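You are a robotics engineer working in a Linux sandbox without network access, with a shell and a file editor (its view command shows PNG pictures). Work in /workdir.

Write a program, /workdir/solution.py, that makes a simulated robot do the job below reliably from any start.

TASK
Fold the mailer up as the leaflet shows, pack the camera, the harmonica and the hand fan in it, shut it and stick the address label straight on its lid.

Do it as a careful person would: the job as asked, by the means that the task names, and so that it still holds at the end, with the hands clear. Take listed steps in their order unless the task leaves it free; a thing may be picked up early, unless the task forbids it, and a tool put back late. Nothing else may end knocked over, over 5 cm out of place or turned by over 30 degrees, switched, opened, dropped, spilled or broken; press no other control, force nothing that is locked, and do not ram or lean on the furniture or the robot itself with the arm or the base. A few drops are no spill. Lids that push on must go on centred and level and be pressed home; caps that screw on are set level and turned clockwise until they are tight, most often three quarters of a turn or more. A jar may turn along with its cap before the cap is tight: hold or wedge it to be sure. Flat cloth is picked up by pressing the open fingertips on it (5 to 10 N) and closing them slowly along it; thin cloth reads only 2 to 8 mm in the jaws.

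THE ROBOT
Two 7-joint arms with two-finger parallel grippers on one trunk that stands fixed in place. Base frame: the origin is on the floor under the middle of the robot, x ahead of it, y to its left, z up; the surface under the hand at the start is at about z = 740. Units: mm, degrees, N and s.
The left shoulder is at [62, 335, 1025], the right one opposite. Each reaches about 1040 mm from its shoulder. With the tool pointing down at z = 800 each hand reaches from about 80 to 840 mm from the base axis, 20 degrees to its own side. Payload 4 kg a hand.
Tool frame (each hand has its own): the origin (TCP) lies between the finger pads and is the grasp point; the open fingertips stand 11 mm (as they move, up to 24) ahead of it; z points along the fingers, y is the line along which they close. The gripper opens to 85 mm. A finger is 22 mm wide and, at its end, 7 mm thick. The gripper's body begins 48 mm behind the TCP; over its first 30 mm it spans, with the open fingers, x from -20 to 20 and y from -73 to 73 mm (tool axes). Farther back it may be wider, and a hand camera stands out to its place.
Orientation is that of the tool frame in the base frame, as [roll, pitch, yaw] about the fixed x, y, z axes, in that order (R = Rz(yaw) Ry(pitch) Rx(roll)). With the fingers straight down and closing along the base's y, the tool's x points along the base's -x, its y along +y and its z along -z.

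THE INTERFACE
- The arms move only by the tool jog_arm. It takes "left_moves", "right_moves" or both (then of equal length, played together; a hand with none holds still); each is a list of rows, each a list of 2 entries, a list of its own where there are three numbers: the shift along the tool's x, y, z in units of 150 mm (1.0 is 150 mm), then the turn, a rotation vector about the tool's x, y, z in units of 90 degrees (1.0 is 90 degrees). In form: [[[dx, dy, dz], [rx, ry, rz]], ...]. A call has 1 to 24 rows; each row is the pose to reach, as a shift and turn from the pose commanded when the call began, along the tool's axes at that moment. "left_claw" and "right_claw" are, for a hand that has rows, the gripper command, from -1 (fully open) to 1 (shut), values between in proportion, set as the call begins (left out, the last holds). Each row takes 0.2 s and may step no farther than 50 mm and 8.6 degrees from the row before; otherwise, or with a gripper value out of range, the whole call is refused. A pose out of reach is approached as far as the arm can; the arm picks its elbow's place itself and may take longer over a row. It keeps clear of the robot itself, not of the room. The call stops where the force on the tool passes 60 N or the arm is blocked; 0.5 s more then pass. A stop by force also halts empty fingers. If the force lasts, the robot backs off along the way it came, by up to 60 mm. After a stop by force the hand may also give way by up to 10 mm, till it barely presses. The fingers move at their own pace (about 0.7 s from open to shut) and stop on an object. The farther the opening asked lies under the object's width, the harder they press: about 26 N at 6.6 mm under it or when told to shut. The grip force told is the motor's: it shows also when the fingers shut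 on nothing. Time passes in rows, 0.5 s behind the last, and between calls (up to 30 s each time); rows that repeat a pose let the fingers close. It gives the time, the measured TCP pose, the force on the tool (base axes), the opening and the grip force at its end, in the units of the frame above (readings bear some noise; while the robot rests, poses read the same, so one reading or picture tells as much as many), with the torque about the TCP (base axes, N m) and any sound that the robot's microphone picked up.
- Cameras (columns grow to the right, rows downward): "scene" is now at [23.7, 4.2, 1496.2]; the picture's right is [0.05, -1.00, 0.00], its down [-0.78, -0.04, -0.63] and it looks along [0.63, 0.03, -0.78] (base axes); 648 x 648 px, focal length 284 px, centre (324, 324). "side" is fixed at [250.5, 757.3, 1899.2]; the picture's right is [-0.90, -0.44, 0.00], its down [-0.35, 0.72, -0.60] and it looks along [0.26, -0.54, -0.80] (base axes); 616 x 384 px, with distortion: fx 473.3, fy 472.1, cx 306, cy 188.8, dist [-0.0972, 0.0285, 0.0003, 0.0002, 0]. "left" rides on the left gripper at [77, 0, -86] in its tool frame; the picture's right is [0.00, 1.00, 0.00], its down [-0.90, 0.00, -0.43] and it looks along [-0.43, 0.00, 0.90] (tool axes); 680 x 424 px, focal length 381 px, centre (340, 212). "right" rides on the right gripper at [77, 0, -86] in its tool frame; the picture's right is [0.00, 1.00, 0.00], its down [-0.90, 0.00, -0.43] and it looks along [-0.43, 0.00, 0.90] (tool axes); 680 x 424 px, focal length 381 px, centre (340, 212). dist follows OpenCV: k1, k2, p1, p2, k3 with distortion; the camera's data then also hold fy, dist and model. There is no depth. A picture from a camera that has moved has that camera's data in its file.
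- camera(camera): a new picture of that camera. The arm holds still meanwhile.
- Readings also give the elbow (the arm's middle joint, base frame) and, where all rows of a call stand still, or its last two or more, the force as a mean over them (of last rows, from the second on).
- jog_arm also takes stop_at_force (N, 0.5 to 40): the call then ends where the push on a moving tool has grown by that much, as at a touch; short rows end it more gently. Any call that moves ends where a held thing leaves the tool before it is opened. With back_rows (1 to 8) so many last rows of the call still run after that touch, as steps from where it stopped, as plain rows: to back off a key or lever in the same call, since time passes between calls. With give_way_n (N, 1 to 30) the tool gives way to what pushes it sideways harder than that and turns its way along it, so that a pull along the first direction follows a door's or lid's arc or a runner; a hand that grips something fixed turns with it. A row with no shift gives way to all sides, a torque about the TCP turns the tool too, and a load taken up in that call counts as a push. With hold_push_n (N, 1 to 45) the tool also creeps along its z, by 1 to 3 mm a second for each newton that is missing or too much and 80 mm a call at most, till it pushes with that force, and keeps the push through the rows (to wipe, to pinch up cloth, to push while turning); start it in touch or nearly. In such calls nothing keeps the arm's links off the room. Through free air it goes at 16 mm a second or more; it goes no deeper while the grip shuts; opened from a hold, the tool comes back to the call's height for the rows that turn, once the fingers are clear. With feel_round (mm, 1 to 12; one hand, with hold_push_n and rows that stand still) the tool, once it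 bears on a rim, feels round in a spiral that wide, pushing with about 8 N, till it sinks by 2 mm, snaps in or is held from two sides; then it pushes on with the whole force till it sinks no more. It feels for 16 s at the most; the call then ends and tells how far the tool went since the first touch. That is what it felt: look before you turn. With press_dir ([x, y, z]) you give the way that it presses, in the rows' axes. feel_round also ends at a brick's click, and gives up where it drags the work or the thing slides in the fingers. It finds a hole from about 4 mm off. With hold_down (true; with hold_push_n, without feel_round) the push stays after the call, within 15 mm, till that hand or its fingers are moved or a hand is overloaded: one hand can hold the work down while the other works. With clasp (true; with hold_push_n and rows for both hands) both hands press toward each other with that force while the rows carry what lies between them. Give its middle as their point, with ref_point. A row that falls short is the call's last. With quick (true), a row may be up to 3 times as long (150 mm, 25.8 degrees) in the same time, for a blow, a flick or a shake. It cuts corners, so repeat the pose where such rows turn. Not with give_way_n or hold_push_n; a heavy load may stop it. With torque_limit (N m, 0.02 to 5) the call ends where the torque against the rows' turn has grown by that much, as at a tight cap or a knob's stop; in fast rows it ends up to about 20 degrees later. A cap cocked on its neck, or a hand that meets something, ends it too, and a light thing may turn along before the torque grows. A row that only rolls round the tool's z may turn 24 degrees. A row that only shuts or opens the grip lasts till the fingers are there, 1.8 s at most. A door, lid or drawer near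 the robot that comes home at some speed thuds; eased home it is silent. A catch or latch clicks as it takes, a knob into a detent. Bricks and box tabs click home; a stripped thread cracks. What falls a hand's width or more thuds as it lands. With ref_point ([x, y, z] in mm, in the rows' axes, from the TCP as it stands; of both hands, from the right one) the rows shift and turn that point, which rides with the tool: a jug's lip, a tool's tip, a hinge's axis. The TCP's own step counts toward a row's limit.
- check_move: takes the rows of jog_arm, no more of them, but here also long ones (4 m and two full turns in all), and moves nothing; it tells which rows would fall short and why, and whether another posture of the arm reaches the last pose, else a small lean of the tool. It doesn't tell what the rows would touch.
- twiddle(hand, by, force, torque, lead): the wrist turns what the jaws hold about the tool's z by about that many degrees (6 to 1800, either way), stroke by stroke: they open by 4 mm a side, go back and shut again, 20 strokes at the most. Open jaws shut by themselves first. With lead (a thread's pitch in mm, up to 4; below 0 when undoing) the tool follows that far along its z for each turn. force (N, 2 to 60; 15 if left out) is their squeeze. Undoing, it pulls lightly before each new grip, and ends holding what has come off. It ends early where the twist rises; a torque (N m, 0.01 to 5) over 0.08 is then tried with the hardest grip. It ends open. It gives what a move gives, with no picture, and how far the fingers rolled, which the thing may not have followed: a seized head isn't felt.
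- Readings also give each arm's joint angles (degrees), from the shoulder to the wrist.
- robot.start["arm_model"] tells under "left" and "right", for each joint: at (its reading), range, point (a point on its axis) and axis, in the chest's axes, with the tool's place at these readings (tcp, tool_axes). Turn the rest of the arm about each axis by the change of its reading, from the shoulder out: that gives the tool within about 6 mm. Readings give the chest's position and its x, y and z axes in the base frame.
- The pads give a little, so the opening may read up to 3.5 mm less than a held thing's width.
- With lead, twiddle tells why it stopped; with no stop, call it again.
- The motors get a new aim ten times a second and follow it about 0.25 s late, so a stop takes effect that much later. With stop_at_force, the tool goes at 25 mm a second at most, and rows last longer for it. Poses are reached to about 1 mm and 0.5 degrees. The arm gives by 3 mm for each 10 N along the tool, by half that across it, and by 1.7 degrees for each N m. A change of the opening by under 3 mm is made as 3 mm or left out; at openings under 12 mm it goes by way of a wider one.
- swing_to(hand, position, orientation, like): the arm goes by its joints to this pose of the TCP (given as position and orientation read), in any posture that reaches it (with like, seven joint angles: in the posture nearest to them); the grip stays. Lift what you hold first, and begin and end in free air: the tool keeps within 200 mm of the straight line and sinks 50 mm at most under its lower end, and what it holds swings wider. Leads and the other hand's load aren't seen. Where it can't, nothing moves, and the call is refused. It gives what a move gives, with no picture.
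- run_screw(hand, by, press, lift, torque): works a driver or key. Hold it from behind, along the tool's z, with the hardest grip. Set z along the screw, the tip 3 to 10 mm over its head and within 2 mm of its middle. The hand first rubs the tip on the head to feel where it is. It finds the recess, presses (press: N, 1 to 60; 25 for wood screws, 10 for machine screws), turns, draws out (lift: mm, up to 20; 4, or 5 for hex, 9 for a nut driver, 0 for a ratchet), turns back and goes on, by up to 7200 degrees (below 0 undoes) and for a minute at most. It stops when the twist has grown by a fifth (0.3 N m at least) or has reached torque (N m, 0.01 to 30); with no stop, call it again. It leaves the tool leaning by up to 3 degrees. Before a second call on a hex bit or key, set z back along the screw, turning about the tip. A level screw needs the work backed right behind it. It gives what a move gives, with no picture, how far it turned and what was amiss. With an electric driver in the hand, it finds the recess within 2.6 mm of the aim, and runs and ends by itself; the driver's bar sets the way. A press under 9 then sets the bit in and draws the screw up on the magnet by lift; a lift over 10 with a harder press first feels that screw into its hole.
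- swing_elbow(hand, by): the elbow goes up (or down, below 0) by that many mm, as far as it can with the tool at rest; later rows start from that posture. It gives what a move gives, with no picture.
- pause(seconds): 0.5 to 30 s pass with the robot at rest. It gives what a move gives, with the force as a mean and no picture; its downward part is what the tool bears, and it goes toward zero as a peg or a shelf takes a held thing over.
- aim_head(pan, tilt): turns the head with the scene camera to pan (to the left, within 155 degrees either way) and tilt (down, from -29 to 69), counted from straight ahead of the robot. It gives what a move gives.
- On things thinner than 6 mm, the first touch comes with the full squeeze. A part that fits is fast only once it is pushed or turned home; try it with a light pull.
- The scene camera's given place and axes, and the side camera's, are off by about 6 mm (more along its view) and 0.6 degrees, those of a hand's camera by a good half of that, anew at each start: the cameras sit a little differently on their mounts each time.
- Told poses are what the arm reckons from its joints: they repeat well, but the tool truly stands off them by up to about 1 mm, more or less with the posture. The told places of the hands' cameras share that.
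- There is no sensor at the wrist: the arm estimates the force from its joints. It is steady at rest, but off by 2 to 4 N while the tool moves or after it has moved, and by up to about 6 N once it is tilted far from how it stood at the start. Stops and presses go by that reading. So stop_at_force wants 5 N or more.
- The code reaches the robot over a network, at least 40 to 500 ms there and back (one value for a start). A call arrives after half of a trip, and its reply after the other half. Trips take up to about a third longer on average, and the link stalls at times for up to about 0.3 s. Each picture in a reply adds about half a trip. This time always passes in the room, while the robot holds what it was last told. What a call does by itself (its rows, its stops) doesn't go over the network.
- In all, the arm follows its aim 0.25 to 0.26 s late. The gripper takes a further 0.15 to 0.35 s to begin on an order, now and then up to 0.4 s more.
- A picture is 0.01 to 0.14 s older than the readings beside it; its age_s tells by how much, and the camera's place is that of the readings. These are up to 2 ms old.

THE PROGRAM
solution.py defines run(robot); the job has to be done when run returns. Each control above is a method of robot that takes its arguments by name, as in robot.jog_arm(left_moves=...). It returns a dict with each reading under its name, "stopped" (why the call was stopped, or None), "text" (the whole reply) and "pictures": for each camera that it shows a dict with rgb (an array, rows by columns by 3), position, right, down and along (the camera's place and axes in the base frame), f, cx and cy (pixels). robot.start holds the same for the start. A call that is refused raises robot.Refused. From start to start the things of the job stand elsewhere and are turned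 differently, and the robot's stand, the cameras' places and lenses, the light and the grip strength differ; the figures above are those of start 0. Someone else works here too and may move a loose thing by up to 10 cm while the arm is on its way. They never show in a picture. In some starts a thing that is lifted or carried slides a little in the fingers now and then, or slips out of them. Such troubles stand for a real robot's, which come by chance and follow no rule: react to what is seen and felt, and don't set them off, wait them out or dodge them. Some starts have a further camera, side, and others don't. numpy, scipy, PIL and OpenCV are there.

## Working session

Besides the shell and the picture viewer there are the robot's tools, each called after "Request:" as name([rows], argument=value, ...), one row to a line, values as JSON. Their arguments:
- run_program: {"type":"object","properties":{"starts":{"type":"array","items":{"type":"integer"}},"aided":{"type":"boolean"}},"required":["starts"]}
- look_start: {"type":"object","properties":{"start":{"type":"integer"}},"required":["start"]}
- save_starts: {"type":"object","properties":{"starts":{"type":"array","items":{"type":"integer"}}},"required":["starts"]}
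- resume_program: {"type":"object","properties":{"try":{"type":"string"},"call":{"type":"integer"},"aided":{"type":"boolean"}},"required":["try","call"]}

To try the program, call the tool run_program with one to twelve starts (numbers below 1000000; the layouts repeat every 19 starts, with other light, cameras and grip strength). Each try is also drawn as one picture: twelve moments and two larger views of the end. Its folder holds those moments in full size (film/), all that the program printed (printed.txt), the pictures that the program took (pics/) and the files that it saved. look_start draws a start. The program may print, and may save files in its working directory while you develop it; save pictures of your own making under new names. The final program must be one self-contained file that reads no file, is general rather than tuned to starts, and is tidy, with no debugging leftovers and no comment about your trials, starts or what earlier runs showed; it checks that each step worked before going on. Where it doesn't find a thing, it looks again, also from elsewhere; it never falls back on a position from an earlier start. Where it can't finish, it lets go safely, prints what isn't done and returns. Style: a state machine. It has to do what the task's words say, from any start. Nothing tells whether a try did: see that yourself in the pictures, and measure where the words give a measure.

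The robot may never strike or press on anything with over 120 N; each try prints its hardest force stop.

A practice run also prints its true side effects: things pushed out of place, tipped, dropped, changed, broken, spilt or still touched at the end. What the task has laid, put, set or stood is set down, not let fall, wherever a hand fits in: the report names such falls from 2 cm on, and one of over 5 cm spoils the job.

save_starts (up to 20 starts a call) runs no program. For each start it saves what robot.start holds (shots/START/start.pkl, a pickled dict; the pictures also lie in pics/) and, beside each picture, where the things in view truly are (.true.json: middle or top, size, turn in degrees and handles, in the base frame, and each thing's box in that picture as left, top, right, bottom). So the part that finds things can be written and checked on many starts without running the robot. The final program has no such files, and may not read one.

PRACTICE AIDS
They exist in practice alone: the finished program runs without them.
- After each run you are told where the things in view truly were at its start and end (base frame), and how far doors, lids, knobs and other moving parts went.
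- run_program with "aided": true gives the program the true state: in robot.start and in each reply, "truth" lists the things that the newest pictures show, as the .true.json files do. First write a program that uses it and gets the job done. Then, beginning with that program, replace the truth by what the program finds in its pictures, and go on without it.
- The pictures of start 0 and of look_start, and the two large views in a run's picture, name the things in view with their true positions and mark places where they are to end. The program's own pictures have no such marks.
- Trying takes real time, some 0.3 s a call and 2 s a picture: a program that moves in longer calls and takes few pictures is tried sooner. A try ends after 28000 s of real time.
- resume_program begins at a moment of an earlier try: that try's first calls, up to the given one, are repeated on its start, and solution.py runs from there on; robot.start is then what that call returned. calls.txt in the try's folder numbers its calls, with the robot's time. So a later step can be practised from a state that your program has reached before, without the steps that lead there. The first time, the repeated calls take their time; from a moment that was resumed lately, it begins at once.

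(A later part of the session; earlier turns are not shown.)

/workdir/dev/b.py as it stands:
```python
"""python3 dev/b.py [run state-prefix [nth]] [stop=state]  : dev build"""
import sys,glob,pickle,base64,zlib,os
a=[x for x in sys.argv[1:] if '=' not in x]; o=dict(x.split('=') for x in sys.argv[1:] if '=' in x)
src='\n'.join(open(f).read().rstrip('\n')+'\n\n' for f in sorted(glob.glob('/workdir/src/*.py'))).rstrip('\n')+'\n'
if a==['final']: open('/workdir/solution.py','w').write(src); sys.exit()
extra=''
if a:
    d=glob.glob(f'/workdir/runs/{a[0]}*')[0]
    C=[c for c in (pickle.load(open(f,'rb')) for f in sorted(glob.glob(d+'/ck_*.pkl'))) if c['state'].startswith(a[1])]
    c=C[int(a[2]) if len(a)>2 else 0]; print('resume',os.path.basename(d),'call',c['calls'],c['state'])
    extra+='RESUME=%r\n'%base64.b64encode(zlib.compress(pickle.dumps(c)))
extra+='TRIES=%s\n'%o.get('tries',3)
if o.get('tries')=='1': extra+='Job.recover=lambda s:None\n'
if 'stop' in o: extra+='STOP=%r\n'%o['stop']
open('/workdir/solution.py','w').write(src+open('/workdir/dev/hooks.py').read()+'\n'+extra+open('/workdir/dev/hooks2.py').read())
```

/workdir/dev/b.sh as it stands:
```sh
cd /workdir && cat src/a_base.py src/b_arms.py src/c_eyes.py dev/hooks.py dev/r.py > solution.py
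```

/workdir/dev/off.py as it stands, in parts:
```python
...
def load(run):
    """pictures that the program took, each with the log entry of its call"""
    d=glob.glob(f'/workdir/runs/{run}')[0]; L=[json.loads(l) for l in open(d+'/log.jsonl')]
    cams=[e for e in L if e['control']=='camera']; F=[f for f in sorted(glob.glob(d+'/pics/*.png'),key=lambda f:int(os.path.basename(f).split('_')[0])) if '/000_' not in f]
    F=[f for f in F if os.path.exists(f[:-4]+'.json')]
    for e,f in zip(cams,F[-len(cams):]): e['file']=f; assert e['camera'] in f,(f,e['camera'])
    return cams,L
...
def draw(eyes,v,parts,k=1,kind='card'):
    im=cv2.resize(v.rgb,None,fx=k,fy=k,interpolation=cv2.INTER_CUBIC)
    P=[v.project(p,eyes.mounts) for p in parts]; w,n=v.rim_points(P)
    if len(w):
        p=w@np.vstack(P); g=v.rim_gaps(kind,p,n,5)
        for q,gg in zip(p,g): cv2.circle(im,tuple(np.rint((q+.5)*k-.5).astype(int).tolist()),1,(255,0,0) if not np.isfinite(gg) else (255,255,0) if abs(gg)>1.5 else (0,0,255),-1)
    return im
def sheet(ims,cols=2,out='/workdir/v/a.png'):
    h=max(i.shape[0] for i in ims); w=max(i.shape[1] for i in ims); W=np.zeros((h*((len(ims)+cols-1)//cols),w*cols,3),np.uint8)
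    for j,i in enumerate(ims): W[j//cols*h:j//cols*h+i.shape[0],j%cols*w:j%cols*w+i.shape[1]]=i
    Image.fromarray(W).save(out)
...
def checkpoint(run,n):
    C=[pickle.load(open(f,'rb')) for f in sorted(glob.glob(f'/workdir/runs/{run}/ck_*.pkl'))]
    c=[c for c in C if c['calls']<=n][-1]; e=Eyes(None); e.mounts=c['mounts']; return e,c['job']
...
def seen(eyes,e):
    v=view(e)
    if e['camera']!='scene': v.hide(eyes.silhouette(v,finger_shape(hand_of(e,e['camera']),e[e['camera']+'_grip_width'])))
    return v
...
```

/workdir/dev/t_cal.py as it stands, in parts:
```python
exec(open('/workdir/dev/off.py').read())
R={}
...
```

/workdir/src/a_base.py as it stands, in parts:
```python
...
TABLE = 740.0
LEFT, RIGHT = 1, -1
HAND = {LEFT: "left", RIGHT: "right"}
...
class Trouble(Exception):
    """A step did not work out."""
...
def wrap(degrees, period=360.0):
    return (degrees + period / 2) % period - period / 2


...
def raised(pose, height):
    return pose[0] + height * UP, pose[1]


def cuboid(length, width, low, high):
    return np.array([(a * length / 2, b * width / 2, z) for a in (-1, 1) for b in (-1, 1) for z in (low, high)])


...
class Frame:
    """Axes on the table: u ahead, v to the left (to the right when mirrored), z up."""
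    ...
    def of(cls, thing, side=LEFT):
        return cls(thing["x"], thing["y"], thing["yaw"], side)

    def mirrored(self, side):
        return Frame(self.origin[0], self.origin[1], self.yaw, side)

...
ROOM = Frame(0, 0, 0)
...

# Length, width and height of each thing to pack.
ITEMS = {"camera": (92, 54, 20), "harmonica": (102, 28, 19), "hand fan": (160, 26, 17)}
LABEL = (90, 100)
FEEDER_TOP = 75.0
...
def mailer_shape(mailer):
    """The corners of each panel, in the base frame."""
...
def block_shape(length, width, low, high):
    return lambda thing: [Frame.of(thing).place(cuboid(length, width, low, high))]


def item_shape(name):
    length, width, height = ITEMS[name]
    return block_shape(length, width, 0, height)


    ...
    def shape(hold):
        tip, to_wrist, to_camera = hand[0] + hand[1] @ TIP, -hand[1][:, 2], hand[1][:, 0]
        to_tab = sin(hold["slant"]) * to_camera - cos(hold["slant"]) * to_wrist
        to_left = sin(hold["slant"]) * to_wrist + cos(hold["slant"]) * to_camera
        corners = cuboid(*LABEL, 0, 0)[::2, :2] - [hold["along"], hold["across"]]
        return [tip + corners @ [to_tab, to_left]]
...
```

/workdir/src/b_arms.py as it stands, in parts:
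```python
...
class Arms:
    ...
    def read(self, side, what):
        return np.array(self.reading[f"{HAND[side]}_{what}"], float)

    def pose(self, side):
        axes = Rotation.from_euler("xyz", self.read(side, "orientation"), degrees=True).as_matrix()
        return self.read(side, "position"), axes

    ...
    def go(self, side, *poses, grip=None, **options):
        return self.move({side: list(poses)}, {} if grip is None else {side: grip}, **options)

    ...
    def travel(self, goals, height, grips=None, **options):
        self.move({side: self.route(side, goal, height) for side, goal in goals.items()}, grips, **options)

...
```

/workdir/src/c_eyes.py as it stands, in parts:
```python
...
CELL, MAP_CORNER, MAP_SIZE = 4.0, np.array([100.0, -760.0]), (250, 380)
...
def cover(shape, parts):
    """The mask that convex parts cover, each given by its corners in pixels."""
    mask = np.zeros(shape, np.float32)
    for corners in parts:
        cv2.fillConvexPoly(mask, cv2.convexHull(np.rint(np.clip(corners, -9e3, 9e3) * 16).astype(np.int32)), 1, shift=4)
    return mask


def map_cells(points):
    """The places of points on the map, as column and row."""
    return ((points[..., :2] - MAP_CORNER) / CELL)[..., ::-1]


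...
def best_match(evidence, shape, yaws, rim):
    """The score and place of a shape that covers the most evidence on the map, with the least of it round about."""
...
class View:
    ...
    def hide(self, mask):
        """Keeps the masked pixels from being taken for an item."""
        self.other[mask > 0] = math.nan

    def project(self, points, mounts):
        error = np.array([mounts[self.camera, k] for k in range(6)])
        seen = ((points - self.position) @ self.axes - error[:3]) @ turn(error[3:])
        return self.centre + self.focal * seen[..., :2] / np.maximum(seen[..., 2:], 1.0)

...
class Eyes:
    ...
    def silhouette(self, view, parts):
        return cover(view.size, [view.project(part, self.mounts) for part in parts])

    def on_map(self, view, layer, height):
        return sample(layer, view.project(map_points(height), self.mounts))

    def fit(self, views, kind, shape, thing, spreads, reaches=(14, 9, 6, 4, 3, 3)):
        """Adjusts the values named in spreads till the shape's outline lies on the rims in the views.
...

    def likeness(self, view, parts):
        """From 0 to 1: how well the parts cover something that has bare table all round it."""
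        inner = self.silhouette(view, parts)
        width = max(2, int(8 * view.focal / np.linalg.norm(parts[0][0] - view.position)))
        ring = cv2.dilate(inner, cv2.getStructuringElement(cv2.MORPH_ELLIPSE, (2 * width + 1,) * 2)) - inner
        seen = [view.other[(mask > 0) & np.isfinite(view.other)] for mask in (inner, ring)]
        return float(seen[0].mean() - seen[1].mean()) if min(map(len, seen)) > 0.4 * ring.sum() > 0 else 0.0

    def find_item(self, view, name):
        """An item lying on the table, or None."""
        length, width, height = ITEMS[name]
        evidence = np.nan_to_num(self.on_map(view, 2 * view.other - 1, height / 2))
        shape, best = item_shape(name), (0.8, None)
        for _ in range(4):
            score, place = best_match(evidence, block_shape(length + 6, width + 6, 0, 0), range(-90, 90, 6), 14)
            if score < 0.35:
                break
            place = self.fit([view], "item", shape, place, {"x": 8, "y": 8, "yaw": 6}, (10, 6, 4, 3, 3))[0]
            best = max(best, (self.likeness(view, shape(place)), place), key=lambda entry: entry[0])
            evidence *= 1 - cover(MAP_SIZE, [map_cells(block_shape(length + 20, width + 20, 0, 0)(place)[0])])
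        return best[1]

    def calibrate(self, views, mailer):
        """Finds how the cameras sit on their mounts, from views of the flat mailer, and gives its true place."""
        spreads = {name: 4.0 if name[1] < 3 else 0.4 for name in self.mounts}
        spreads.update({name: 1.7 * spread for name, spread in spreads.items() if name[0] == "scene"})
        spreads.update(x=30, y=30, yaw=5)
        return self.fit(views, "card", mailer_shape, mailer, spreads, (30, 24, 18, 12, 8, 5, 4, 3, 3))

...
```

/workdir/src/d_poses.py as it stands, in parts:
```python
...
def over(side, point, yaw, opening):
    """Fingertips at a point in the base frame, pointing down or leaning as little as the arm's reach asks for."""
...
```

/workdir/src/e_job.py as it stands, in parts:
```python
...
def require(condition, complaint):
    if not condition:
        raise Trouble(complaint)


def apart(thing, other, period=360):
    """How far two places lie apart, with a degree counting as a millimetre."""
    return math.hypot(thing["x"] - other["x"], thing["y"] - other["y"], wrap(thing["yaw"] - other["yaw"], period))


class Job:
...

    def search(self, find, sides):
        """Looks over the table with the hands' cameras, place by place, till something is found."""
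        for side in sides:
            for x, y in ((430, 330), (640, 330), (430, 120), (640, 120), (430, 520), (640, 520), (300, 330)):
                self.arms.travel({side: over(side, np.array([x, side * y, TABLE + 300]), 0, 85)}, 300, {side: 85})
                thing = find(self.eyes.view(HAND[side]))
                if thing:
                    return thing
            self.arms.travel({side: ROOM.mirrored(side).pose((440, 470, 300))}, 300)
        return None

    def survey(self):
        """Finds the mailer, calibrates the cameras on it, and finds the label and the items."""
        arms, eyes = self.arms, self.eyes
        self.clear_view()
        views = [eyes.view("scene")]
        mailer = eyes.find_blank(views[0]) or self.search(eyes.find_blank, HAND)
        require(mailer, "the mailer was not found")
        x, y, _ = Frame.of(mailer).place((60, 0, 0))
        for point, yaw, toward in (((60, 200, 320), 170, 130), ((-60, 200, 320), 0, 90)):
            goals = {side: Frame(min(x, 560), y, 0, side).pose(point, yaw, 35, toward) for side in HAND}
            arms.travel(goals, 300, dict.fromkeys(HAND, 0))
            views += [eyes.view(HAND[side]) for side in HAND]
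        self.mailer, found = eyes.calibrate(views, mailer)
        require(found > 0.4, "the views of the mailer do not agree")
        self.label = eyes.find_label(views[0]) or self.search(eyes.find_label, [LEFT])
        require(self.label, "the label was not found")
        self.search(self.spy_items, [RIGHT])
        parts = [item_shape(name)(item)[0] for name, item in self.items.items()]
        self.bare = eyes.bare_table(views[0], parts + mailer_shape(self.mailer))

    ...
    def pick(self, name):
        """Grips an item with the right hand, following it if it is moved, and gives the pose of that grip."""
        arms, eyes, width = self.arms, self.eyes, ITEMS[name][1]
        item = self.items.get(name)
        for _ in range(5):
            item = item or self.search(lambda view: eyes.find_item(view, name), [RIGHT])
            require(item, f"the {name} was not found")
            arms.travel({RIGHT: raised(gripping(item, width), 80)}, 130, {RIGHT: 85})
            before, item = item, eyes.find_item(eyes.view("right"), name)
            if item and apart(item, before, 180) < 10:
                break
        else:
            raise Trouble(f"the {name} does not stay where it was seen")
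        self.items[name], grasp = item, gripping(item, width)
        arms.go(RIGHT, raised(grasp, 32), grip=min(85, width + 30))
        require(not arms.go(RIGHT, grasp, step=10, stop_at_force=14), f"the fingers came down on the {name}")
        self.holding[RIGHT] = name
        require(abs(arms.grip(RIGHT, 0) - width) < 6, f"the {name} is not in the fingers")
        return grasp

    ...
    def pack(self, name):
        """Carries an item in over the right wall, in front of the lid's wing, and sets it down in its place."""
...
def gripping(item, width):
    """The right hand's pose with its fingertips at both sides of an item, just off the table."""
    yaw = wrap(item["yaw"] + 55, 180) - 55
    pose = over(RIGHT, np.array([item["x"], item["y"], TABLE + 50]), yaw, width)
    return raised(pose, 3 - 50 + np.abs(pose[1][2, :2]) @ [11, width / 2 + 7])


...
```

View /workdir/v/a.png

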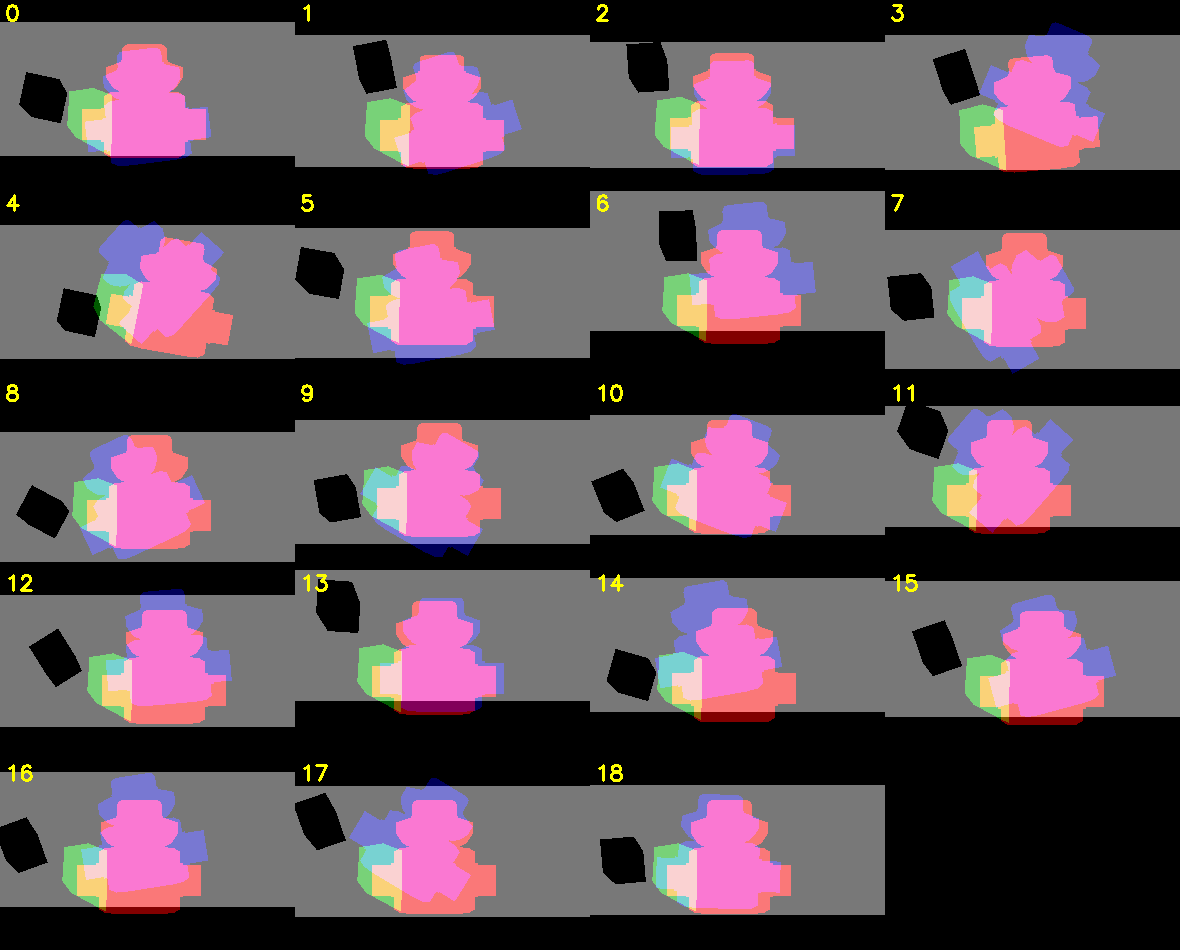

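```bash
cd /workdir && python3 - <<'E'
s=open('dev/off.py').read()
s=s.replace("""    cams=[e for e in L if e['control']=='camera'];""","""    R={}
    for e in L:
        R.update({k:v for k,v in e.items() if k[:5] in('left_','right')}); e.update(R)
    cams=[e for e in L if e['control']=='camera'];""")
open('dev/off.py','w').write(s)
E
cat > dev/t_item.py <<'E'
exec(open('/workdir/dev/off.py').read())
run,name,a,b=sys.argv[1]+'*',sys.argv[2],int(sys.argv[3]),int(sys.argv[4])
cams,L=load(run); ims=[]
for e in cams:
    if a<=e['n']<=b:
        eyes,job=checkpoint(run,e['n']); v=seen(eyes,e); it=eyes.find_item(v,name); print(e['n'],it and np.round(list(it.values()),1))
        t=[t for t in e.get('truth',[]) if t['name']==name]
        p={'x':t[0]['centre'][0],'y':t[0]['centre'][1],'yaw':t[0]['yaw']} if t else it or job['items'][name]; print('   ',p,eyes.likeness(v,item_shape(name)(p)))
        if len(ims)<4: ims+=[draw(eyes,v,item_shape(name)(p),kind='item'),np.dstack([np.nan_to_num(v.other,nan=.5)*255]*3).astype('u1')]
sheet(ims)
E
python3 dev/t_item.py 064 harmonica 269 290
```

```text
270 [ 572.6 -275.5  -68. ]
    {'x': 573.0, 'y': -276.0, 'yaw': -68.0} 0.9253719449043274
272 [ 774.9 -267.7  -60.4]
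    {'x': 573.0, 'y': -276.0, 'yaw': -68.0} 0.914097011089325
274 None
    {'x': 573.0, 'y': -276.0, 'yaw': -68.0} 0.0
277 [ 572.4 -273.9  -67.7]
    {'x': 573.0, 'y': -276.0, 'yaw': -68.0} 0.8608197569847107
279 [ 774.7 -267.8  -60.4]
    {'x': 573.0, 'y': -276.0, 'yaw': -68.0} 0.9296730756759644
281 None
    {'x': 573.0, 'y': -276.0, 'yaw': -68.0} 0.0
```

View /workdir/v/a.png

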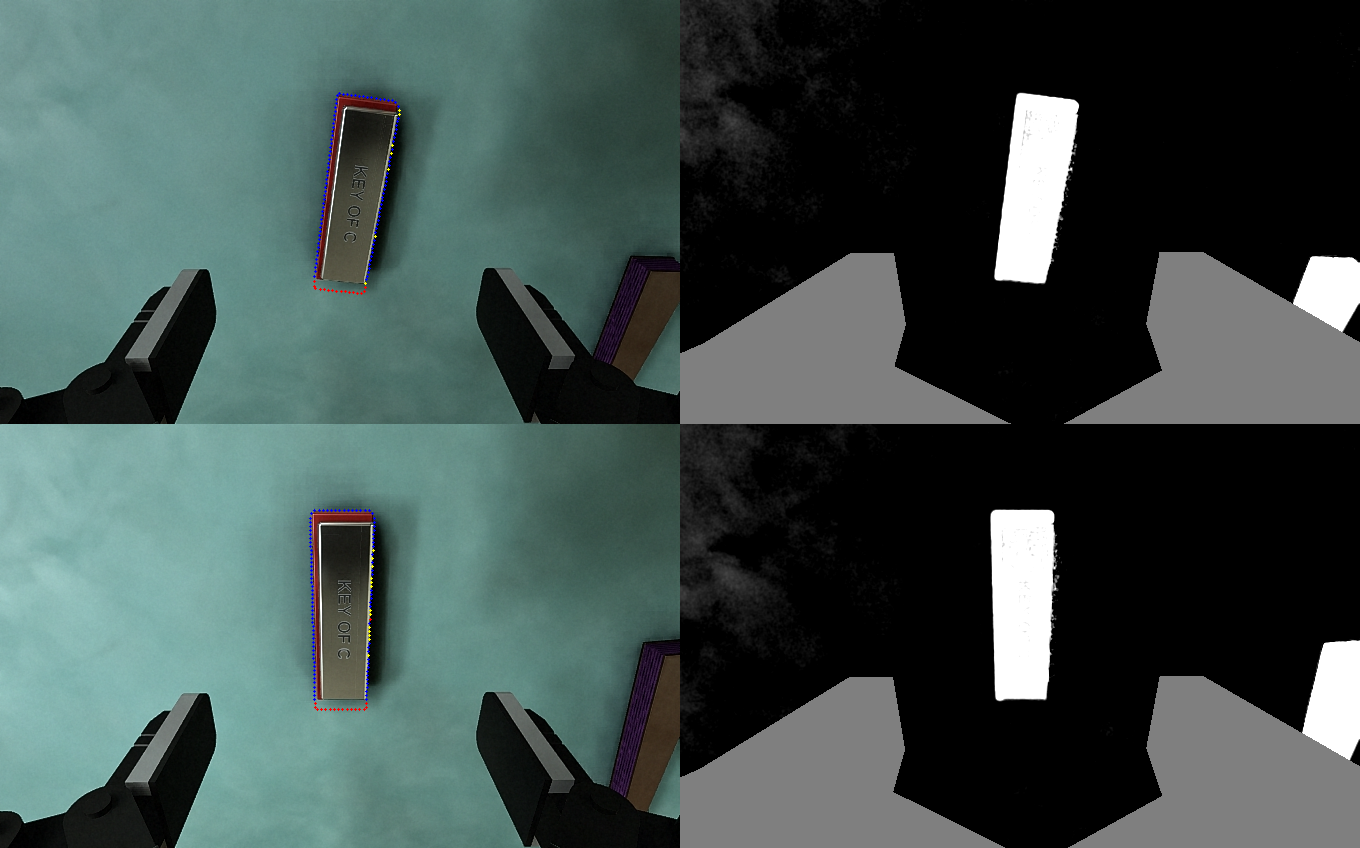

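```bash
cd /workdir && python3 - <<'E'
s=open('src/c_eyes.py').read()
old=s[s.index("    def likeness(self"):s.index("    def find_item(self")]
new='''    def likeness(self, view, name, place):
        """Up to 1: how well an item there covers something that has bare table at its sides and beyond its ends."""
        length, width, height = ITEMS[name]
        blocks = [block_shape(length + a, width + b, 0, height)(place) for a, b in ((0, 0), (8, 8), (30, 8), (8, 30))]
        corners = view.project(blocks[2][0], self.mounts)
        if corners.min() < 0 or np.any(corners >= view.size[::-1]):
            return 0.0
        body, margin, ends, sides = (self.silhouette(view, block) > 0 for block in blocks)
        other = np.nan_to_num(view.other, nan=0.3)
        return float(other[body].mean() - sum(other[mask & ~margin | ~mask.any()].mean() for mask in (ends, sides)))

'''.replace("other[mask & ~margin | ~mask.any()].mean()","other[mask & ~margin].mean()")
s=s.replace(old,new)
s=s.replace("(self.likeness(view, shape(place)), place)","(self.likeness(view, name, place), place)").replace("item_shape(name), (0.8, None)","item_shape(name), (0.65, None)")
open('src/c_eyes.py','w').write(s)
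s=open('src/e_job.py').read()
old=s[s.index("    def search(self"):s.index("    def survey(self")]
new='''    def search(self, find, sides, last=None):
        """Looks over the table with the hands' cameras, first where a thing was last seen, till it is found."""
        for side in sides:
            places = [(x, side * y) for y in (330, 120, 520) for x in (430, 640, 300)]
            for x, y in ([(last["x"], last["y"])] if last else []) + places:
                self.arms.travel({side: over(side, np.array([x, y, TABLE + 300]), 0, 85)}, 300, {side: 85})
                thing = find(self.table_view(side))
                if thing:
                    return thing
            self.arms.travel({side: ROOM.mirrored(side).pose((440, 470, 300))}, 300)
        return None

    def table_view(self, side):
        """A view from that hand in which the mailer is not taken for an item."""
        view = self.eyes.view(HAND[side])
        if self.mailer:
            view.hide(self.eyes.silhouette(view, mailer_shape(self.mailer)))
        return view

'''
s=s.replace(old,new)
old=s[s.index("        item = self.items.get(name)"):s.index("        self.items[name], grasp = item")]
new='''        item = self.items.get(name)
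        for _ in range(5):
            item = item or self.search(lambda view: eyes.find_item(view, name), [RIGHT], self.items.get(name))
            require(item, f"the {name} was not found")
            arms.travel({RIGHT: raised(gripping(item, width), 90)}, 130, {RIGHT: 85})
            self.items[name], item = item, eyes.find_item(self.table_view(RIGHT), name)
            if item and apart(item, self.items[name], 180) < 15:
                break
        else:
            raise Trouble(f"the {name} does not stay where it was seen")
'''
s=s.replace(old,new)
s=s.replace('self.search(eyes.find_label, [LEFT])\n            require(seen','self.search(eyes.find_label, [LEFT], self.label)\n            require(seen')
open('src/e_job.py','w').write(s)
E
sed -i 's/eyes.likeness(v,item_shape(name)(p))/eyes.likeness(v,name,p)/' dev/t_item.py; python3 dev/t_item.py 064 harmonica 269 290;  python3 dev/t_item.py 064 "hand fan" 269 290; python3 dev/t_item.py 064 camera 250 258; python3 dev/b.py 064 "pack the harm" tries=1
```

```text
270 [ 572.6 -275.5  -68. ]
    {'x': 573.0, 'y': -276.0, 'yaw': -68.0} 0.9434716701507568
272 [ 573.1 -275.5  -67.9]
    {'x': 573.0, 'y': -276.0, 'yaw': -68.0} 0.9374268054962158
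274 [ 772.3 -270.5  -66.4]
    {'x': 573.0, 'y': -276.0, 'yaw': -68.0} 0.0
277 [ 572.4 -273.9  -67.7]
    {'x': 573.0, 'y': -276.0, 'yaw': -68.0} 0.8920708298683167
279 [ 573.  -275.8  -67.9]
    {'x': 573.0, 'y': -276.0, 'yaw': -68.0} 0.948039710521698
281 [ 772.7 -270.1  -66. ]
    {'x': 573.0, 'y': -276.0, 'yaw': -68.0} 0.0
270 None
    {'x': 787.0, 'y': -295.0, 'yaw': 117.0} 0.0
272 [ 583.4 -302.5  -68.4]
    {'x': 787.0, 'y': -295.0, 'yaw': 117.0} 0.0
274 [ 790.3 -293.6  -60.1]
    {'x': 787.0, 'y': -295.0, 'yaw': 117.0} 0.7870470285415649
277 [ 787.8 -292.4  -60. ]
    {'x': 787.0, 'y': -295.0, 'yaw': 117.0} 0.7795965075492859
279 [ 583.3 -302.9  -68.3]
    {'x': 787.0, 'y': -295.0, 'yaw': 117.0} 0.0
281 [ 790.2 -293.5  -60.2]
    {'x': 787.0, 'y': -295.0, 'yaw': 117.0} 0.7972539067268372
254 [ 453.6 -353.   -56.5]
    {'x': 452.0, 'y': -350.0, 'yaw': 123.0} 0.8376146554946899
resume 064_start18 call 268 pack the harmonica
```

Request:
resume_program(try="064_start18", call=268, aided=true)

```text
start 18: the program ran to its end; ended at 588 s after 46 calls; force stops 0; side effects: none; picture: runs/065_start18/film.png
truly, at the start (base frame, mm): mailer middle [478.0, 45.0, 741.0], turned -92.0 degrees; camera middle [452.0, -350.0, 750.0], turned 123.0 degrees; mailer inside top [482.0, 45.0, 743.0], turned -92.0 degrees; harmonica middle [566.0, -276.0, 749.0], turned -61.0 degrees; hand fan middle [787.0, -295.0, 748.0], turned 117.0 degrees; address label middle [469.0, 398.0, 815.0], turned -85.0 degrees; mailer left wall top middle [485.0, 220.0, 741.0], turned to 0.0 degrees (shut 90.0, open 0.0); mailer left outer wall middle [484.0, 183.0, 741.0], turned to 0.0 degrees (shut 90.0, open 0.0); mailer left inner wall middle [487.0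, 258.0, 741.0], turned to 0.0 degrees (shut 90.0, open 0.0); mailer right inner wall middle [470.0, -168.0, 741.0], turned to 0.0 degrees (shut 90.0, open 0.0); mailer left back ear middle [580.0, 170.0, 741.0], turned to 0.0 degrees (shut 90.0, open 0.0); mailer right wall top middle [471.0, -131.0, 741.0], turned to 0.0 degrees (shut 90.0, open 0.0); mailer left front ear middle [386.0, 177.0, 741.0], turned to -0.0 degrees (shut 90.0, open 0.0); label feeder middle [507.0, 401.0, 777.0], turned -85.0 degrees; mailer right outer wall middle [473.0, -93.0, 741.0], turned to 0.0 degrees (shut 90.0, open 0.0); mailer back wall middle [577.0, 41.0, 741.0], turned to -0.0 degrees (shut 90.0, open 0.0)
truly, at the end (base frame, mm): mailer middle [461.0, 7.0, 741.0], turned -90.0 degrees; camera middle [462.0, 35.0, 753.0], turned 180.0 degrees; mailer inside top [465.0, 7.0, 743.0], turned -90.0 degrees; harmonica middle [465.0, -24.0, 752.0], turned 0.0 degrees; hand fan middle [787.0, -295.0, 748.0], turned 117.0 degrees; address label middle [469.0, 398.0, 815.0], turned -85.0 degrees; mailer left lid wing middle [541.0, 125.0, 872.0], turned to 0.8 degrees (shut 90.0, open 0.0); mailer tuck flap middle [563.0, 7.0, 962.0], turned to -0.3 degrees (shut 90.0, open 0.0); mailer left wall top middle [462.0, 108.0, 811.0], turned to 87.1 degrees (shut 90.0, open 0.0); mailer right lid wing middle [538.0, -111.0, 873.0], turned to 5.1 degrees (shut 90.0, open 0.0); mailer left outer wall middle [462.0, 111.0, 776.0], turned to 89.6 degrees (shut 90.0, open 0.0); mailer left inner wall middle [462.0, 104.0, 777.0], turned to 92.3 degrees (shut 90.0, open 0.0); mailer lid middle [541.0, 7.0, 871.0], turned to -12.7 degrees (shut 90.0, open 0.0); label feeder middle [507.0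, 401.0, 777.0], turned -85.0 degrees; mailer right back ear middle [497.0, -93.0, 775.0], turned to 89.6 degrees (shut 90.0, open 0.0); mailer front wall middle [397.0, 8.0, 776.0], turned to 90.1 degrees (shut 90.0, open 0.0)
truly, parts that move: mailer left wall top turns from 90 (shut) to 0 (open) degrees: 0 at the start, 0 to 87.1 on the way, 87.1 at the end; mailer left outer wall turns from 90 (shut) to 0 (open) degrees: 0 at the start, 0 to 89.6 on the way, 89.6 at the end; mailer left inner wall turns from 90 (shut) to 0 (open) degrees: 0 at the start, 0 to 92.3 on the way, 92.3 at the end; mailer right inner wall turns from 90 (shut) to 0 (open) degrees: 0 at the start, 0 to 86.2 on the way, 86.2 at the end; mailer left back ear turns from 90 (shut) to 0 (open) degrees: 0 at the start, 0 to 89.6 on the way, 89.6 at the end; mailer right wall top turns from 90 (shut) to 0 (open) degrees: 0 at the start, 0 to 93.2 on the way, 93.2 at the end; mailer left front ear turns from 90 (shut) to 0 (open) degrees: -0 at the start, -0 to -0 on the way, -0 at the end; mailer right outer wall turns from 90 (shut) to 0 (open) degrees: 0 at the start, 0 to 89.6 on the way, 89.6 at the end
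  TROUBLE #314 the hand fan does not stay where it was seen
Stopped because the hand fan does not stay where it was seen. Not done: pack the hand fan, fold the right wing, fold the left wing
FAILS ['pack the hand fan: the hand fan does not stay where it was seen']
```

```bash
cd /workdir && cat runs/065*/out.txt | cut -c1-200
```

```text
pack the harmonica #268 t508
  #284 [462 10 -0.1] err 1 3 -0 lid=-12 Rwing=5 Rtop=90(93) Rinner=90(86)
pack the hand fan #284 t535
  TROUBLE #314 the hand fan does not stay where it was seen
Stopped because the hand fan does not stay where it was seen. Not done: pack the hand fan, fold the right wing, fold the left wing, fold the tuck flap, shut the lid, peel the label, stick the label on
```

```bash
cd /workdir && python3 dev/t_item.py 065 "hand fan" 284 300; cp v/a.png v/b.png; python3 - <<'E'
import json,glob
from PIL import Image
W=Image.new('RGB',(19*70,3*70))
for s in range(19):
    for j,n in enumerate(('camera','harmonica','hand fan')):
        best=None
        for f in glob.glob(f'shots/{s}/pics/*.true.json'):
            d=json.load(open(f))
            for t in (d if isinstance(d,list) else d.get('things',d)):
                if t['name']==n:
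                    b=[v for k,v in t.items() if 'box' in k][0]; a=(b[2]-b[0])*(b[3]-b[1])
                    if not best or a>best[0]: best=(a,f,b,t['size'])
        if best:
            _,f,b,sz=best; c=((b[0]+b[2])/2,(b[1]+b[3])/2); r=max(b[2]-b[0],b[3]-b[1])*.6
            W.paste(Image.open(f.replace('.true.json','.png')).convert('RGB').crop((c[0]-r,c[1]-r,c[0]+r,c[1]+r)).resize((70,70),Image.LANCZOS),(s*70,j*70))
            if s in(0,7,12): print(n,sz)
B=Image.open('v/b.png').crop((0,0,1360,424)); O=Image.new('RGB',(1360,424+210)); O.paste(B,(0,0)); O.paste(W,(0,424)); O.save('v/a.png')
E
```

```text
284 None
    {'x': 787.0, 'y': -295.0, 'yaw': 117.0} 0.0
286 None
    {'x': 787.0, 'y': -295.0, 'yaw': 117.0} 0.0
289 None
    {'x': 787.0, 'y': -295.0, 'yaw': 117.0} 0.0
291 [ 788.9 -292.1  -59.9]
    {'x': 787.0, 'y': -295.0, 'yaw': 117.0} 0.7896071076393127
293 None
    {'x': 787.0, 'y': -295.0, 'yaw': 117.0} 0.0
296 None
    {'x': 787.0, 'y': -295.0, 'yaw': 117.0} 0.0
298 [ 788.7 -292.2  -59.8]
    {'x': 787.0, 'y': -295.0, 'yaw': 117.0} 0.7891340255737305
300 None
    {'x': 787.0, 'y': -295.0, 'yaw': 117.0} 0.0Traceback (most recent call last):
  File "<stdin>", line 11, in <module>
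IndexError: list index out of range
```

View /workdir/v/a.png

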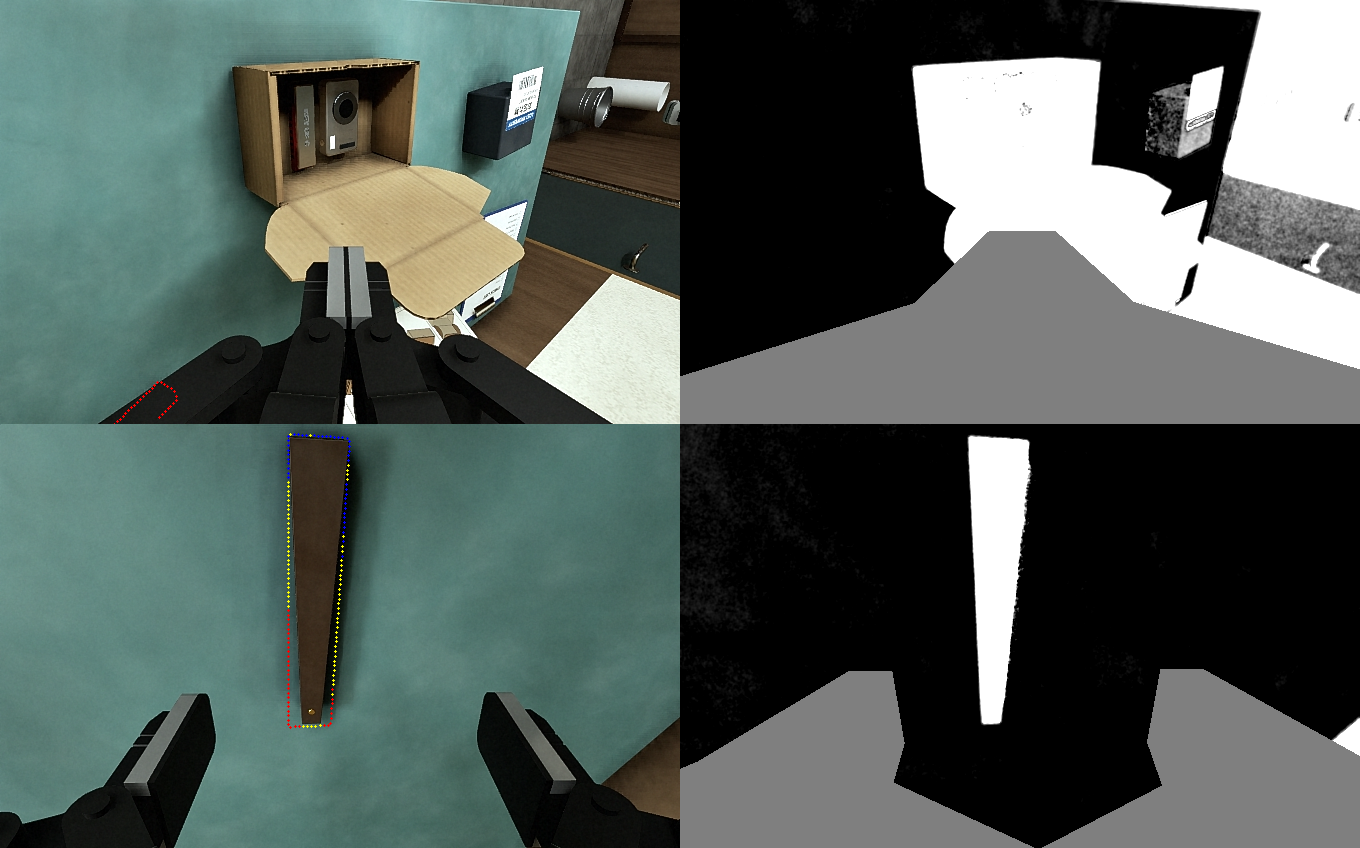

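```bash
cd /workdir && python3 - <<'E'
s=open('src/a_base.py').read()
s=s.replace('''# Length, width and height of each thing to pack.
ITEMS = {"camera": (92, 54, 20), "harmonica": (102, 28, 19), "hand fan": (160, 26, 17)}
''','''# Length, width in the middle and height of each thing to pack, and by what share its ends are wider and narrower.
ITEMS = {"camera": (92, 54, 20), "harmonica": (100, 28, 19), "hand fan": (160, 20, 17)}
TAPER = {"camera": 0.0, "harmonica": 0.0, "hand fan": 0.33}
''')
s=s.replace('''    return block_shape(length, width, 0, height)
''','''    corners = cuboid(length, width, 0, height)
    corners[:, 1] *= 1 + TAPER[name] * np.sign(corners[:, 0])
    return lambda thing: [Frame.of(thing).place(corners)]
''')
open('src/a_base.py','w').write(s)
s=open('src/c_eyes.py').read()
old=s[s.index("    def likeness(self"):s.index("    def calibrate(self")]
new='''    def likeness(self, view, name, place):
        """Up to 1: how well an item there covers something that has bare table at its sides and beyond its ends."""
        length, width, height = ITEMS[name]
        sizes = ((length + 10, width + 14), (length + 32, width / 2), (length, width + 36))
        blocks = [item_shape(name)(place)] + [block_shape(*size, 0, height)(place) for size in sizes]
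        corners = view.project(blocks[2][0], self.mounts)
        if corners.min() < 0 or np.any(corners >= view.size[::-1]):
            return 0.0
        body, margin, ends, sides = (self.silhouette(view, block) > 0 for block in blocks)
        around = [np.nan_to_num(view.other[mask & ~margin], nan=0.2) for mask in (ends, sides)]
        return float(np.nan_to_num(view.other[body]).mean() - sum(a.sum() / max(1, len(a)) for a in around))

    def find_item(self, view, name):
        """An item lying on the table, or None."""
        length, width, height = ITEMS[name]
        evidence = np.nan_to_num(self.on_map(view, 2 * view.other - 1, height / 2))
        best = (0.76, None)
        for _ in range(4):
            score, rough = best_match(evidence, block_shape(length + 6, width + 6, 0, 0), range(-90, 90, 6), 14)
            if score < 0.35:
                break
            for half_turn in (0, 180) if TAPER[name] else (0,):
                place = {**rough, "yaw": rough["yaw"] + half_turn}
                place = self.fit([view], "item", item_shape(name), place, {"x": 8, "y": 8, "yaw": 6}, (10, 6, 4, 3, 3))[0]
                best = max(best, (self.likeness(view, name, place), place), key=lambda entry: entry[0])
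            evidence *= 1 - cover(MAP_SIZE, [map_cells(block_shape(length + 20, width + 20, 0, 0)(rough)[0])])
        return best[1]

'''
s=s.replace(old,new)
open('src/c_eyes.py','w').write(s)
s=open('src/e_job.py').read()
s=s.replace('''            arms.travel({RIGHT: raised(gripping(item, width), 90)}, 130, {RIGHT: 85})
''','''            position, axes = raised(gripping(item, width), 120)
            arms.travel({RIGHT: (position + 40 * axes[:, 0], axes)}, 130, {RIGHT: 85})
''')
s=s.replace("arms.go(RIGHT, raised(grasp, 32), grip=min(85, width + 30))","arms.go(RIGHT, raised(grasp, 60), raised(grasp, 32), grip=min(85, width + 36))")
open('src/e_job.py','w').write(s)
E
cat > dev/t_items.py <<'E'
exec(open('/workdir/dev/off.py').read())
for run in sys.argv[1:]:
    run+='*'; cams,L=load(run); out=[]
    for e in cams:
        if e['camera']!='right' or e['right_grip_width']<80: continue
        eyes,job=checkpoint(run,max(e['n'],40 if os.path.exists(glob.glob('/workdir/runs/'+run)[0]+'/ck_0000.pkl') and e['n']<40 else 0)); v=seen(eyes,e); o=[]
        for name in ITEMS:
            it=eyes.find_item(v,name); t=[t for t in e.get('truth',[]) if t['name']==name]
            if it and t: o.append('%s %.2f (%.0f %.0f %.0f)'%(name[:3],eyes.likeness(v,name,it),it['x']-t[0]['centre'][0],it['y']-t[0]['centre'][1],wrap(it['yaw']-t[0]['yaw'],180)))
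            elif it: o.append('%s %.2f ?'%(name[:3],eyes.likeness(v,name,it)))
            elif t: o.append(name[:3]+' -')
        out.append('%d: '%e['n']+' '.join(o))
    print(run,' | '.join(out))
E
python3 dev/t_items.py 061 064 065; python3 dev/b.py 065 "pack the hand" tries=1
```

```text
061* 11: cam 0.86 (1 0 2) har 0.92 (0 2 1) han 0.91 (-1 1 0) | 13: cam - har - han 0.95 (-0 1 0) | 15: cam 0.82 (6 -4 -1) har - han -
064* 254: cam 0.85 (2 -3 1) har - han - | 270: cam - har 0.96 (-1 2 0) han 0.77 (-199 -6 -2) | 272: cam - har 0.95 (-0 2 0) han 0.77 (-199 -6 -1) | 274: cam - har - han 0.95 (1 -0 0) | 277: cam - har 0.91 (-1 2 0) han 0.91 (-2 1 0) | 279: cam - har 0.96 (-0 1 0) han 0.77 (-199 -6 -1) | 281: cam - har - han 0.96 (1 0 0)
065* 270: cam - har 0.96 (-1 2 -0) han - | 286: cam - har - han - | 289: cam - har - han - | 291: cam - har - han 0.91 (-1 1 0) | 293: cam - har - han - | 296: cam - har - han - | 298: cam - har - han 0.91 (-1 1 0) | 300: cam - har - han - | 303: cam - har - han - | 305: cam - har - han 0.91 (-1 1 0) | 307: cam - har - han - | 310: cam - har - han - | 312: cam - har - han 0.92 (-1 1 0) | 314: cam - har - han -
resume 065_start18 call 284 pack the hand fan
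```

Request:
resume_program(try="065_start18", call=284, aided=true)

```text
start 18: the program ran to its end; ended at 768 s after 111 calls; force stops 0; side effects: none; picture: runs/066_start18/film.png
truly, at the start (base frame, mm): mailer middle [478.0, 45.0, 741.0], turned -92.0 degrees; camera middle [452.0, -350.0, 750.0], turned 123.0 degrees; mailer inside top [482.0, 45.0, 743.0], turned -92.0 degrees; harmonica middle [566.0, -276.0, 749.0], turned -61.0 degrees; hand fan middle [787.0, -295.0, 748.0], turned 117.0 degrees; address label middle [469.0, 398.0, 815.0], turned -85.0 degrees; mailer left wall top middle [485.0, 220.0, 741.0], turned to 0.0 degrees (shut 90.0, open 0.0); mailer left outer wall middle [484.0, 183.0, 741.0], turned to 0.0 degrees (shut 90.0, open 0.0); mailer left inner wall middle [487.0, 258.0, 741.0], turned to 0.0 degrees (shut 90.0, open 0.0); mailer right inner wall middle [470.0, -168.0, 741.0], turned to 0.0 degrees (shut 90.0, open 0.0); mailer left back ear middle [580.0, 170.0, 741.0], turned to 0.0 degrees (shut 90.0, open 0.0); mailer right wall top middle [471.0, -131.0, 741.0], turned to 0.0 degrees (shut 90.0, open 0.0); mailer left front ear middle [386.0, 177.0, 741.0], turned to -0.0 degrees (shut 90.0, open 0.0); label feeder middle [507.0, 401.0, 777.0], turned -85.0 degrees; mailer right outer wall middle [473.0, -93.0, 741.0], turned to 0.0 degrees (shut 90.0, open 0.0); mailer back wall middle [577.0, 41.0, 741.0], turned to -0.0 degrees (shut 90.0, open 0.0)
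truly, at the end (base frame, mm): mailer middle [463.0, 6.0, 741.0], turned -90.0 degrees; camera middle [461.0, 34.0, 753.0], turned -180.0 degrees; mailer inside top [467.0, 6.0, 743.0], turned -90.0 degrees; address label middle [465.0, 6.0, 810.0], turned -94.0 degrees; mailer right wall top middle [464.0, -94.0, 810.0], turned to 93.1 degrees (shut 90.0, open 0.0); mailer left wall top middle [463.0, 106.0, 811.0], turned to 87.1 degrees (shut 90.0, open 0.0); mailer right outer wall middle [464.0, -98.0, 776.0], turned to 89.6 degrees (shut 90.0, open 0.0); mailer right lid wing middle [464.0, -83.0, 782.0], turned to 95.8 degrees (shut 90.0, open 0.0); mailer left outer wall middle [463.0, 109.0, 776.0], turned to 89.6 degrees (shut 90.0, open 0.0); mailer left lid wing middle [464.0, 96.0, 782.0], turned to 93.3 degrees (shut 90.0, open 0.0); mailer right inner wall middle [463.0, -90.0, 776.0], turned to 86.3 degrees (shut 90.0, open 0.0); mailer left inner wall middle [463.0, 102.0, 777.0], turned to 92.3 degrees (shut 90.0, open 0.0); label feeder middle [507.0, 401.0, 777.0], turned -85.0 degrees; mailer lid middle [464.0, 6.0, 808.0], turned to 91.5 degrees (shut 90.0, open 0.0); mailer front wall middle [399.0, 6.0, 776.0], turned to 89.4 degrees (shut 90.0, open 0.0); mailer tuck flap middle [402.0, 6.0, 775.0], turned to 88.1 degrees (shut 90.0, open 0.0)
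truly, parts that move: mailer left wall top turns from 90 (shut) to 0 (open) degrees: 0 at the start, 0 to 87.1 on the way, 87.1 at the end; mailer left outer wall turns from 90 (shut) to 0 (open) degrees: 0 at the start, 0 to 89.6 on the way, 89.6 at the end; mailer left inner wall turns from 90 (shut) to 0 (open) degrees: 0 at the start, 0 to 92.3 on the way, 92.3 at the end; mailer right inner wall turns from 90 (shut) to 0 (open) degrees: 0 at the start, 0 to 86.3 on the way, 86.3 at the end; mailer left back ear turns from 90 (shut) to 0 (open) degrees: 0 at the start, 0 to 89.6 on the way, 89.6 at the end; mailer right wall top turns from 90 (shut) to 0 (open) degrees: 0 at the start, 0 to 93.2 on the way, 93.1 at the end; mailer left front ear turns from 90 (shut) to 0 (open) degrees: -0 at the start, -0 to -0 on the way, -0 at the end; mailer right outer wall turns from 90 (shut) to 0 (open) degrees: 0 at the start, 0 to 89.6 on the way, 89.6 at the end
stick the label on #374 t719
  #392 [463 8 0.4] err 0 2 0 lid=86(92) Rwing=95 Rtop=90(93) Rinner=90(86)
FAILS []
```

```bash
cd /workdir && cat runs/066*/out.txt | cut -c1-200
```

```text
pack the hand fan #284 t536
  #300 [462 10 -0.1] err 1 3 -0 lid=-12 Rwing=5 Rtop=90(93) Rinner=90(86)
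fold the right wing #300 t564
  #316 [460 10 -0.7] err -0 3 0 Rwing=95 Rtop=90(93)
fold the left wing #316 t595
  #322 [460 10 -0.4] err 0 3 1 lid=-7 Rwing=95 Rtop=90(93) Rinner=90(86)
  #337 [459 9 -0.1] err 0 2 -0 Rwing=95 Rtop=90(93) Rinner=90(86)
fold the tuck flap #337 t632
  #344 [469 9 0.3] err 0 3 0 lid=-7 flap=45 Rwing=95 Rtop=90(93) Rinner=90(86)
shut the lid #344 t647
  #363 [463 8 0.3] err 0 2 0 lid=85(89) Rwing=95 Rtop=90(93) Rinner=90(86)
peel the label #363 t687
stick the label on #374 t719
  #392 [463 8 0.4] err 0 2 0 lid=86(92) Rwing=95 Rtop=90(93) Rinner=90(86)
```

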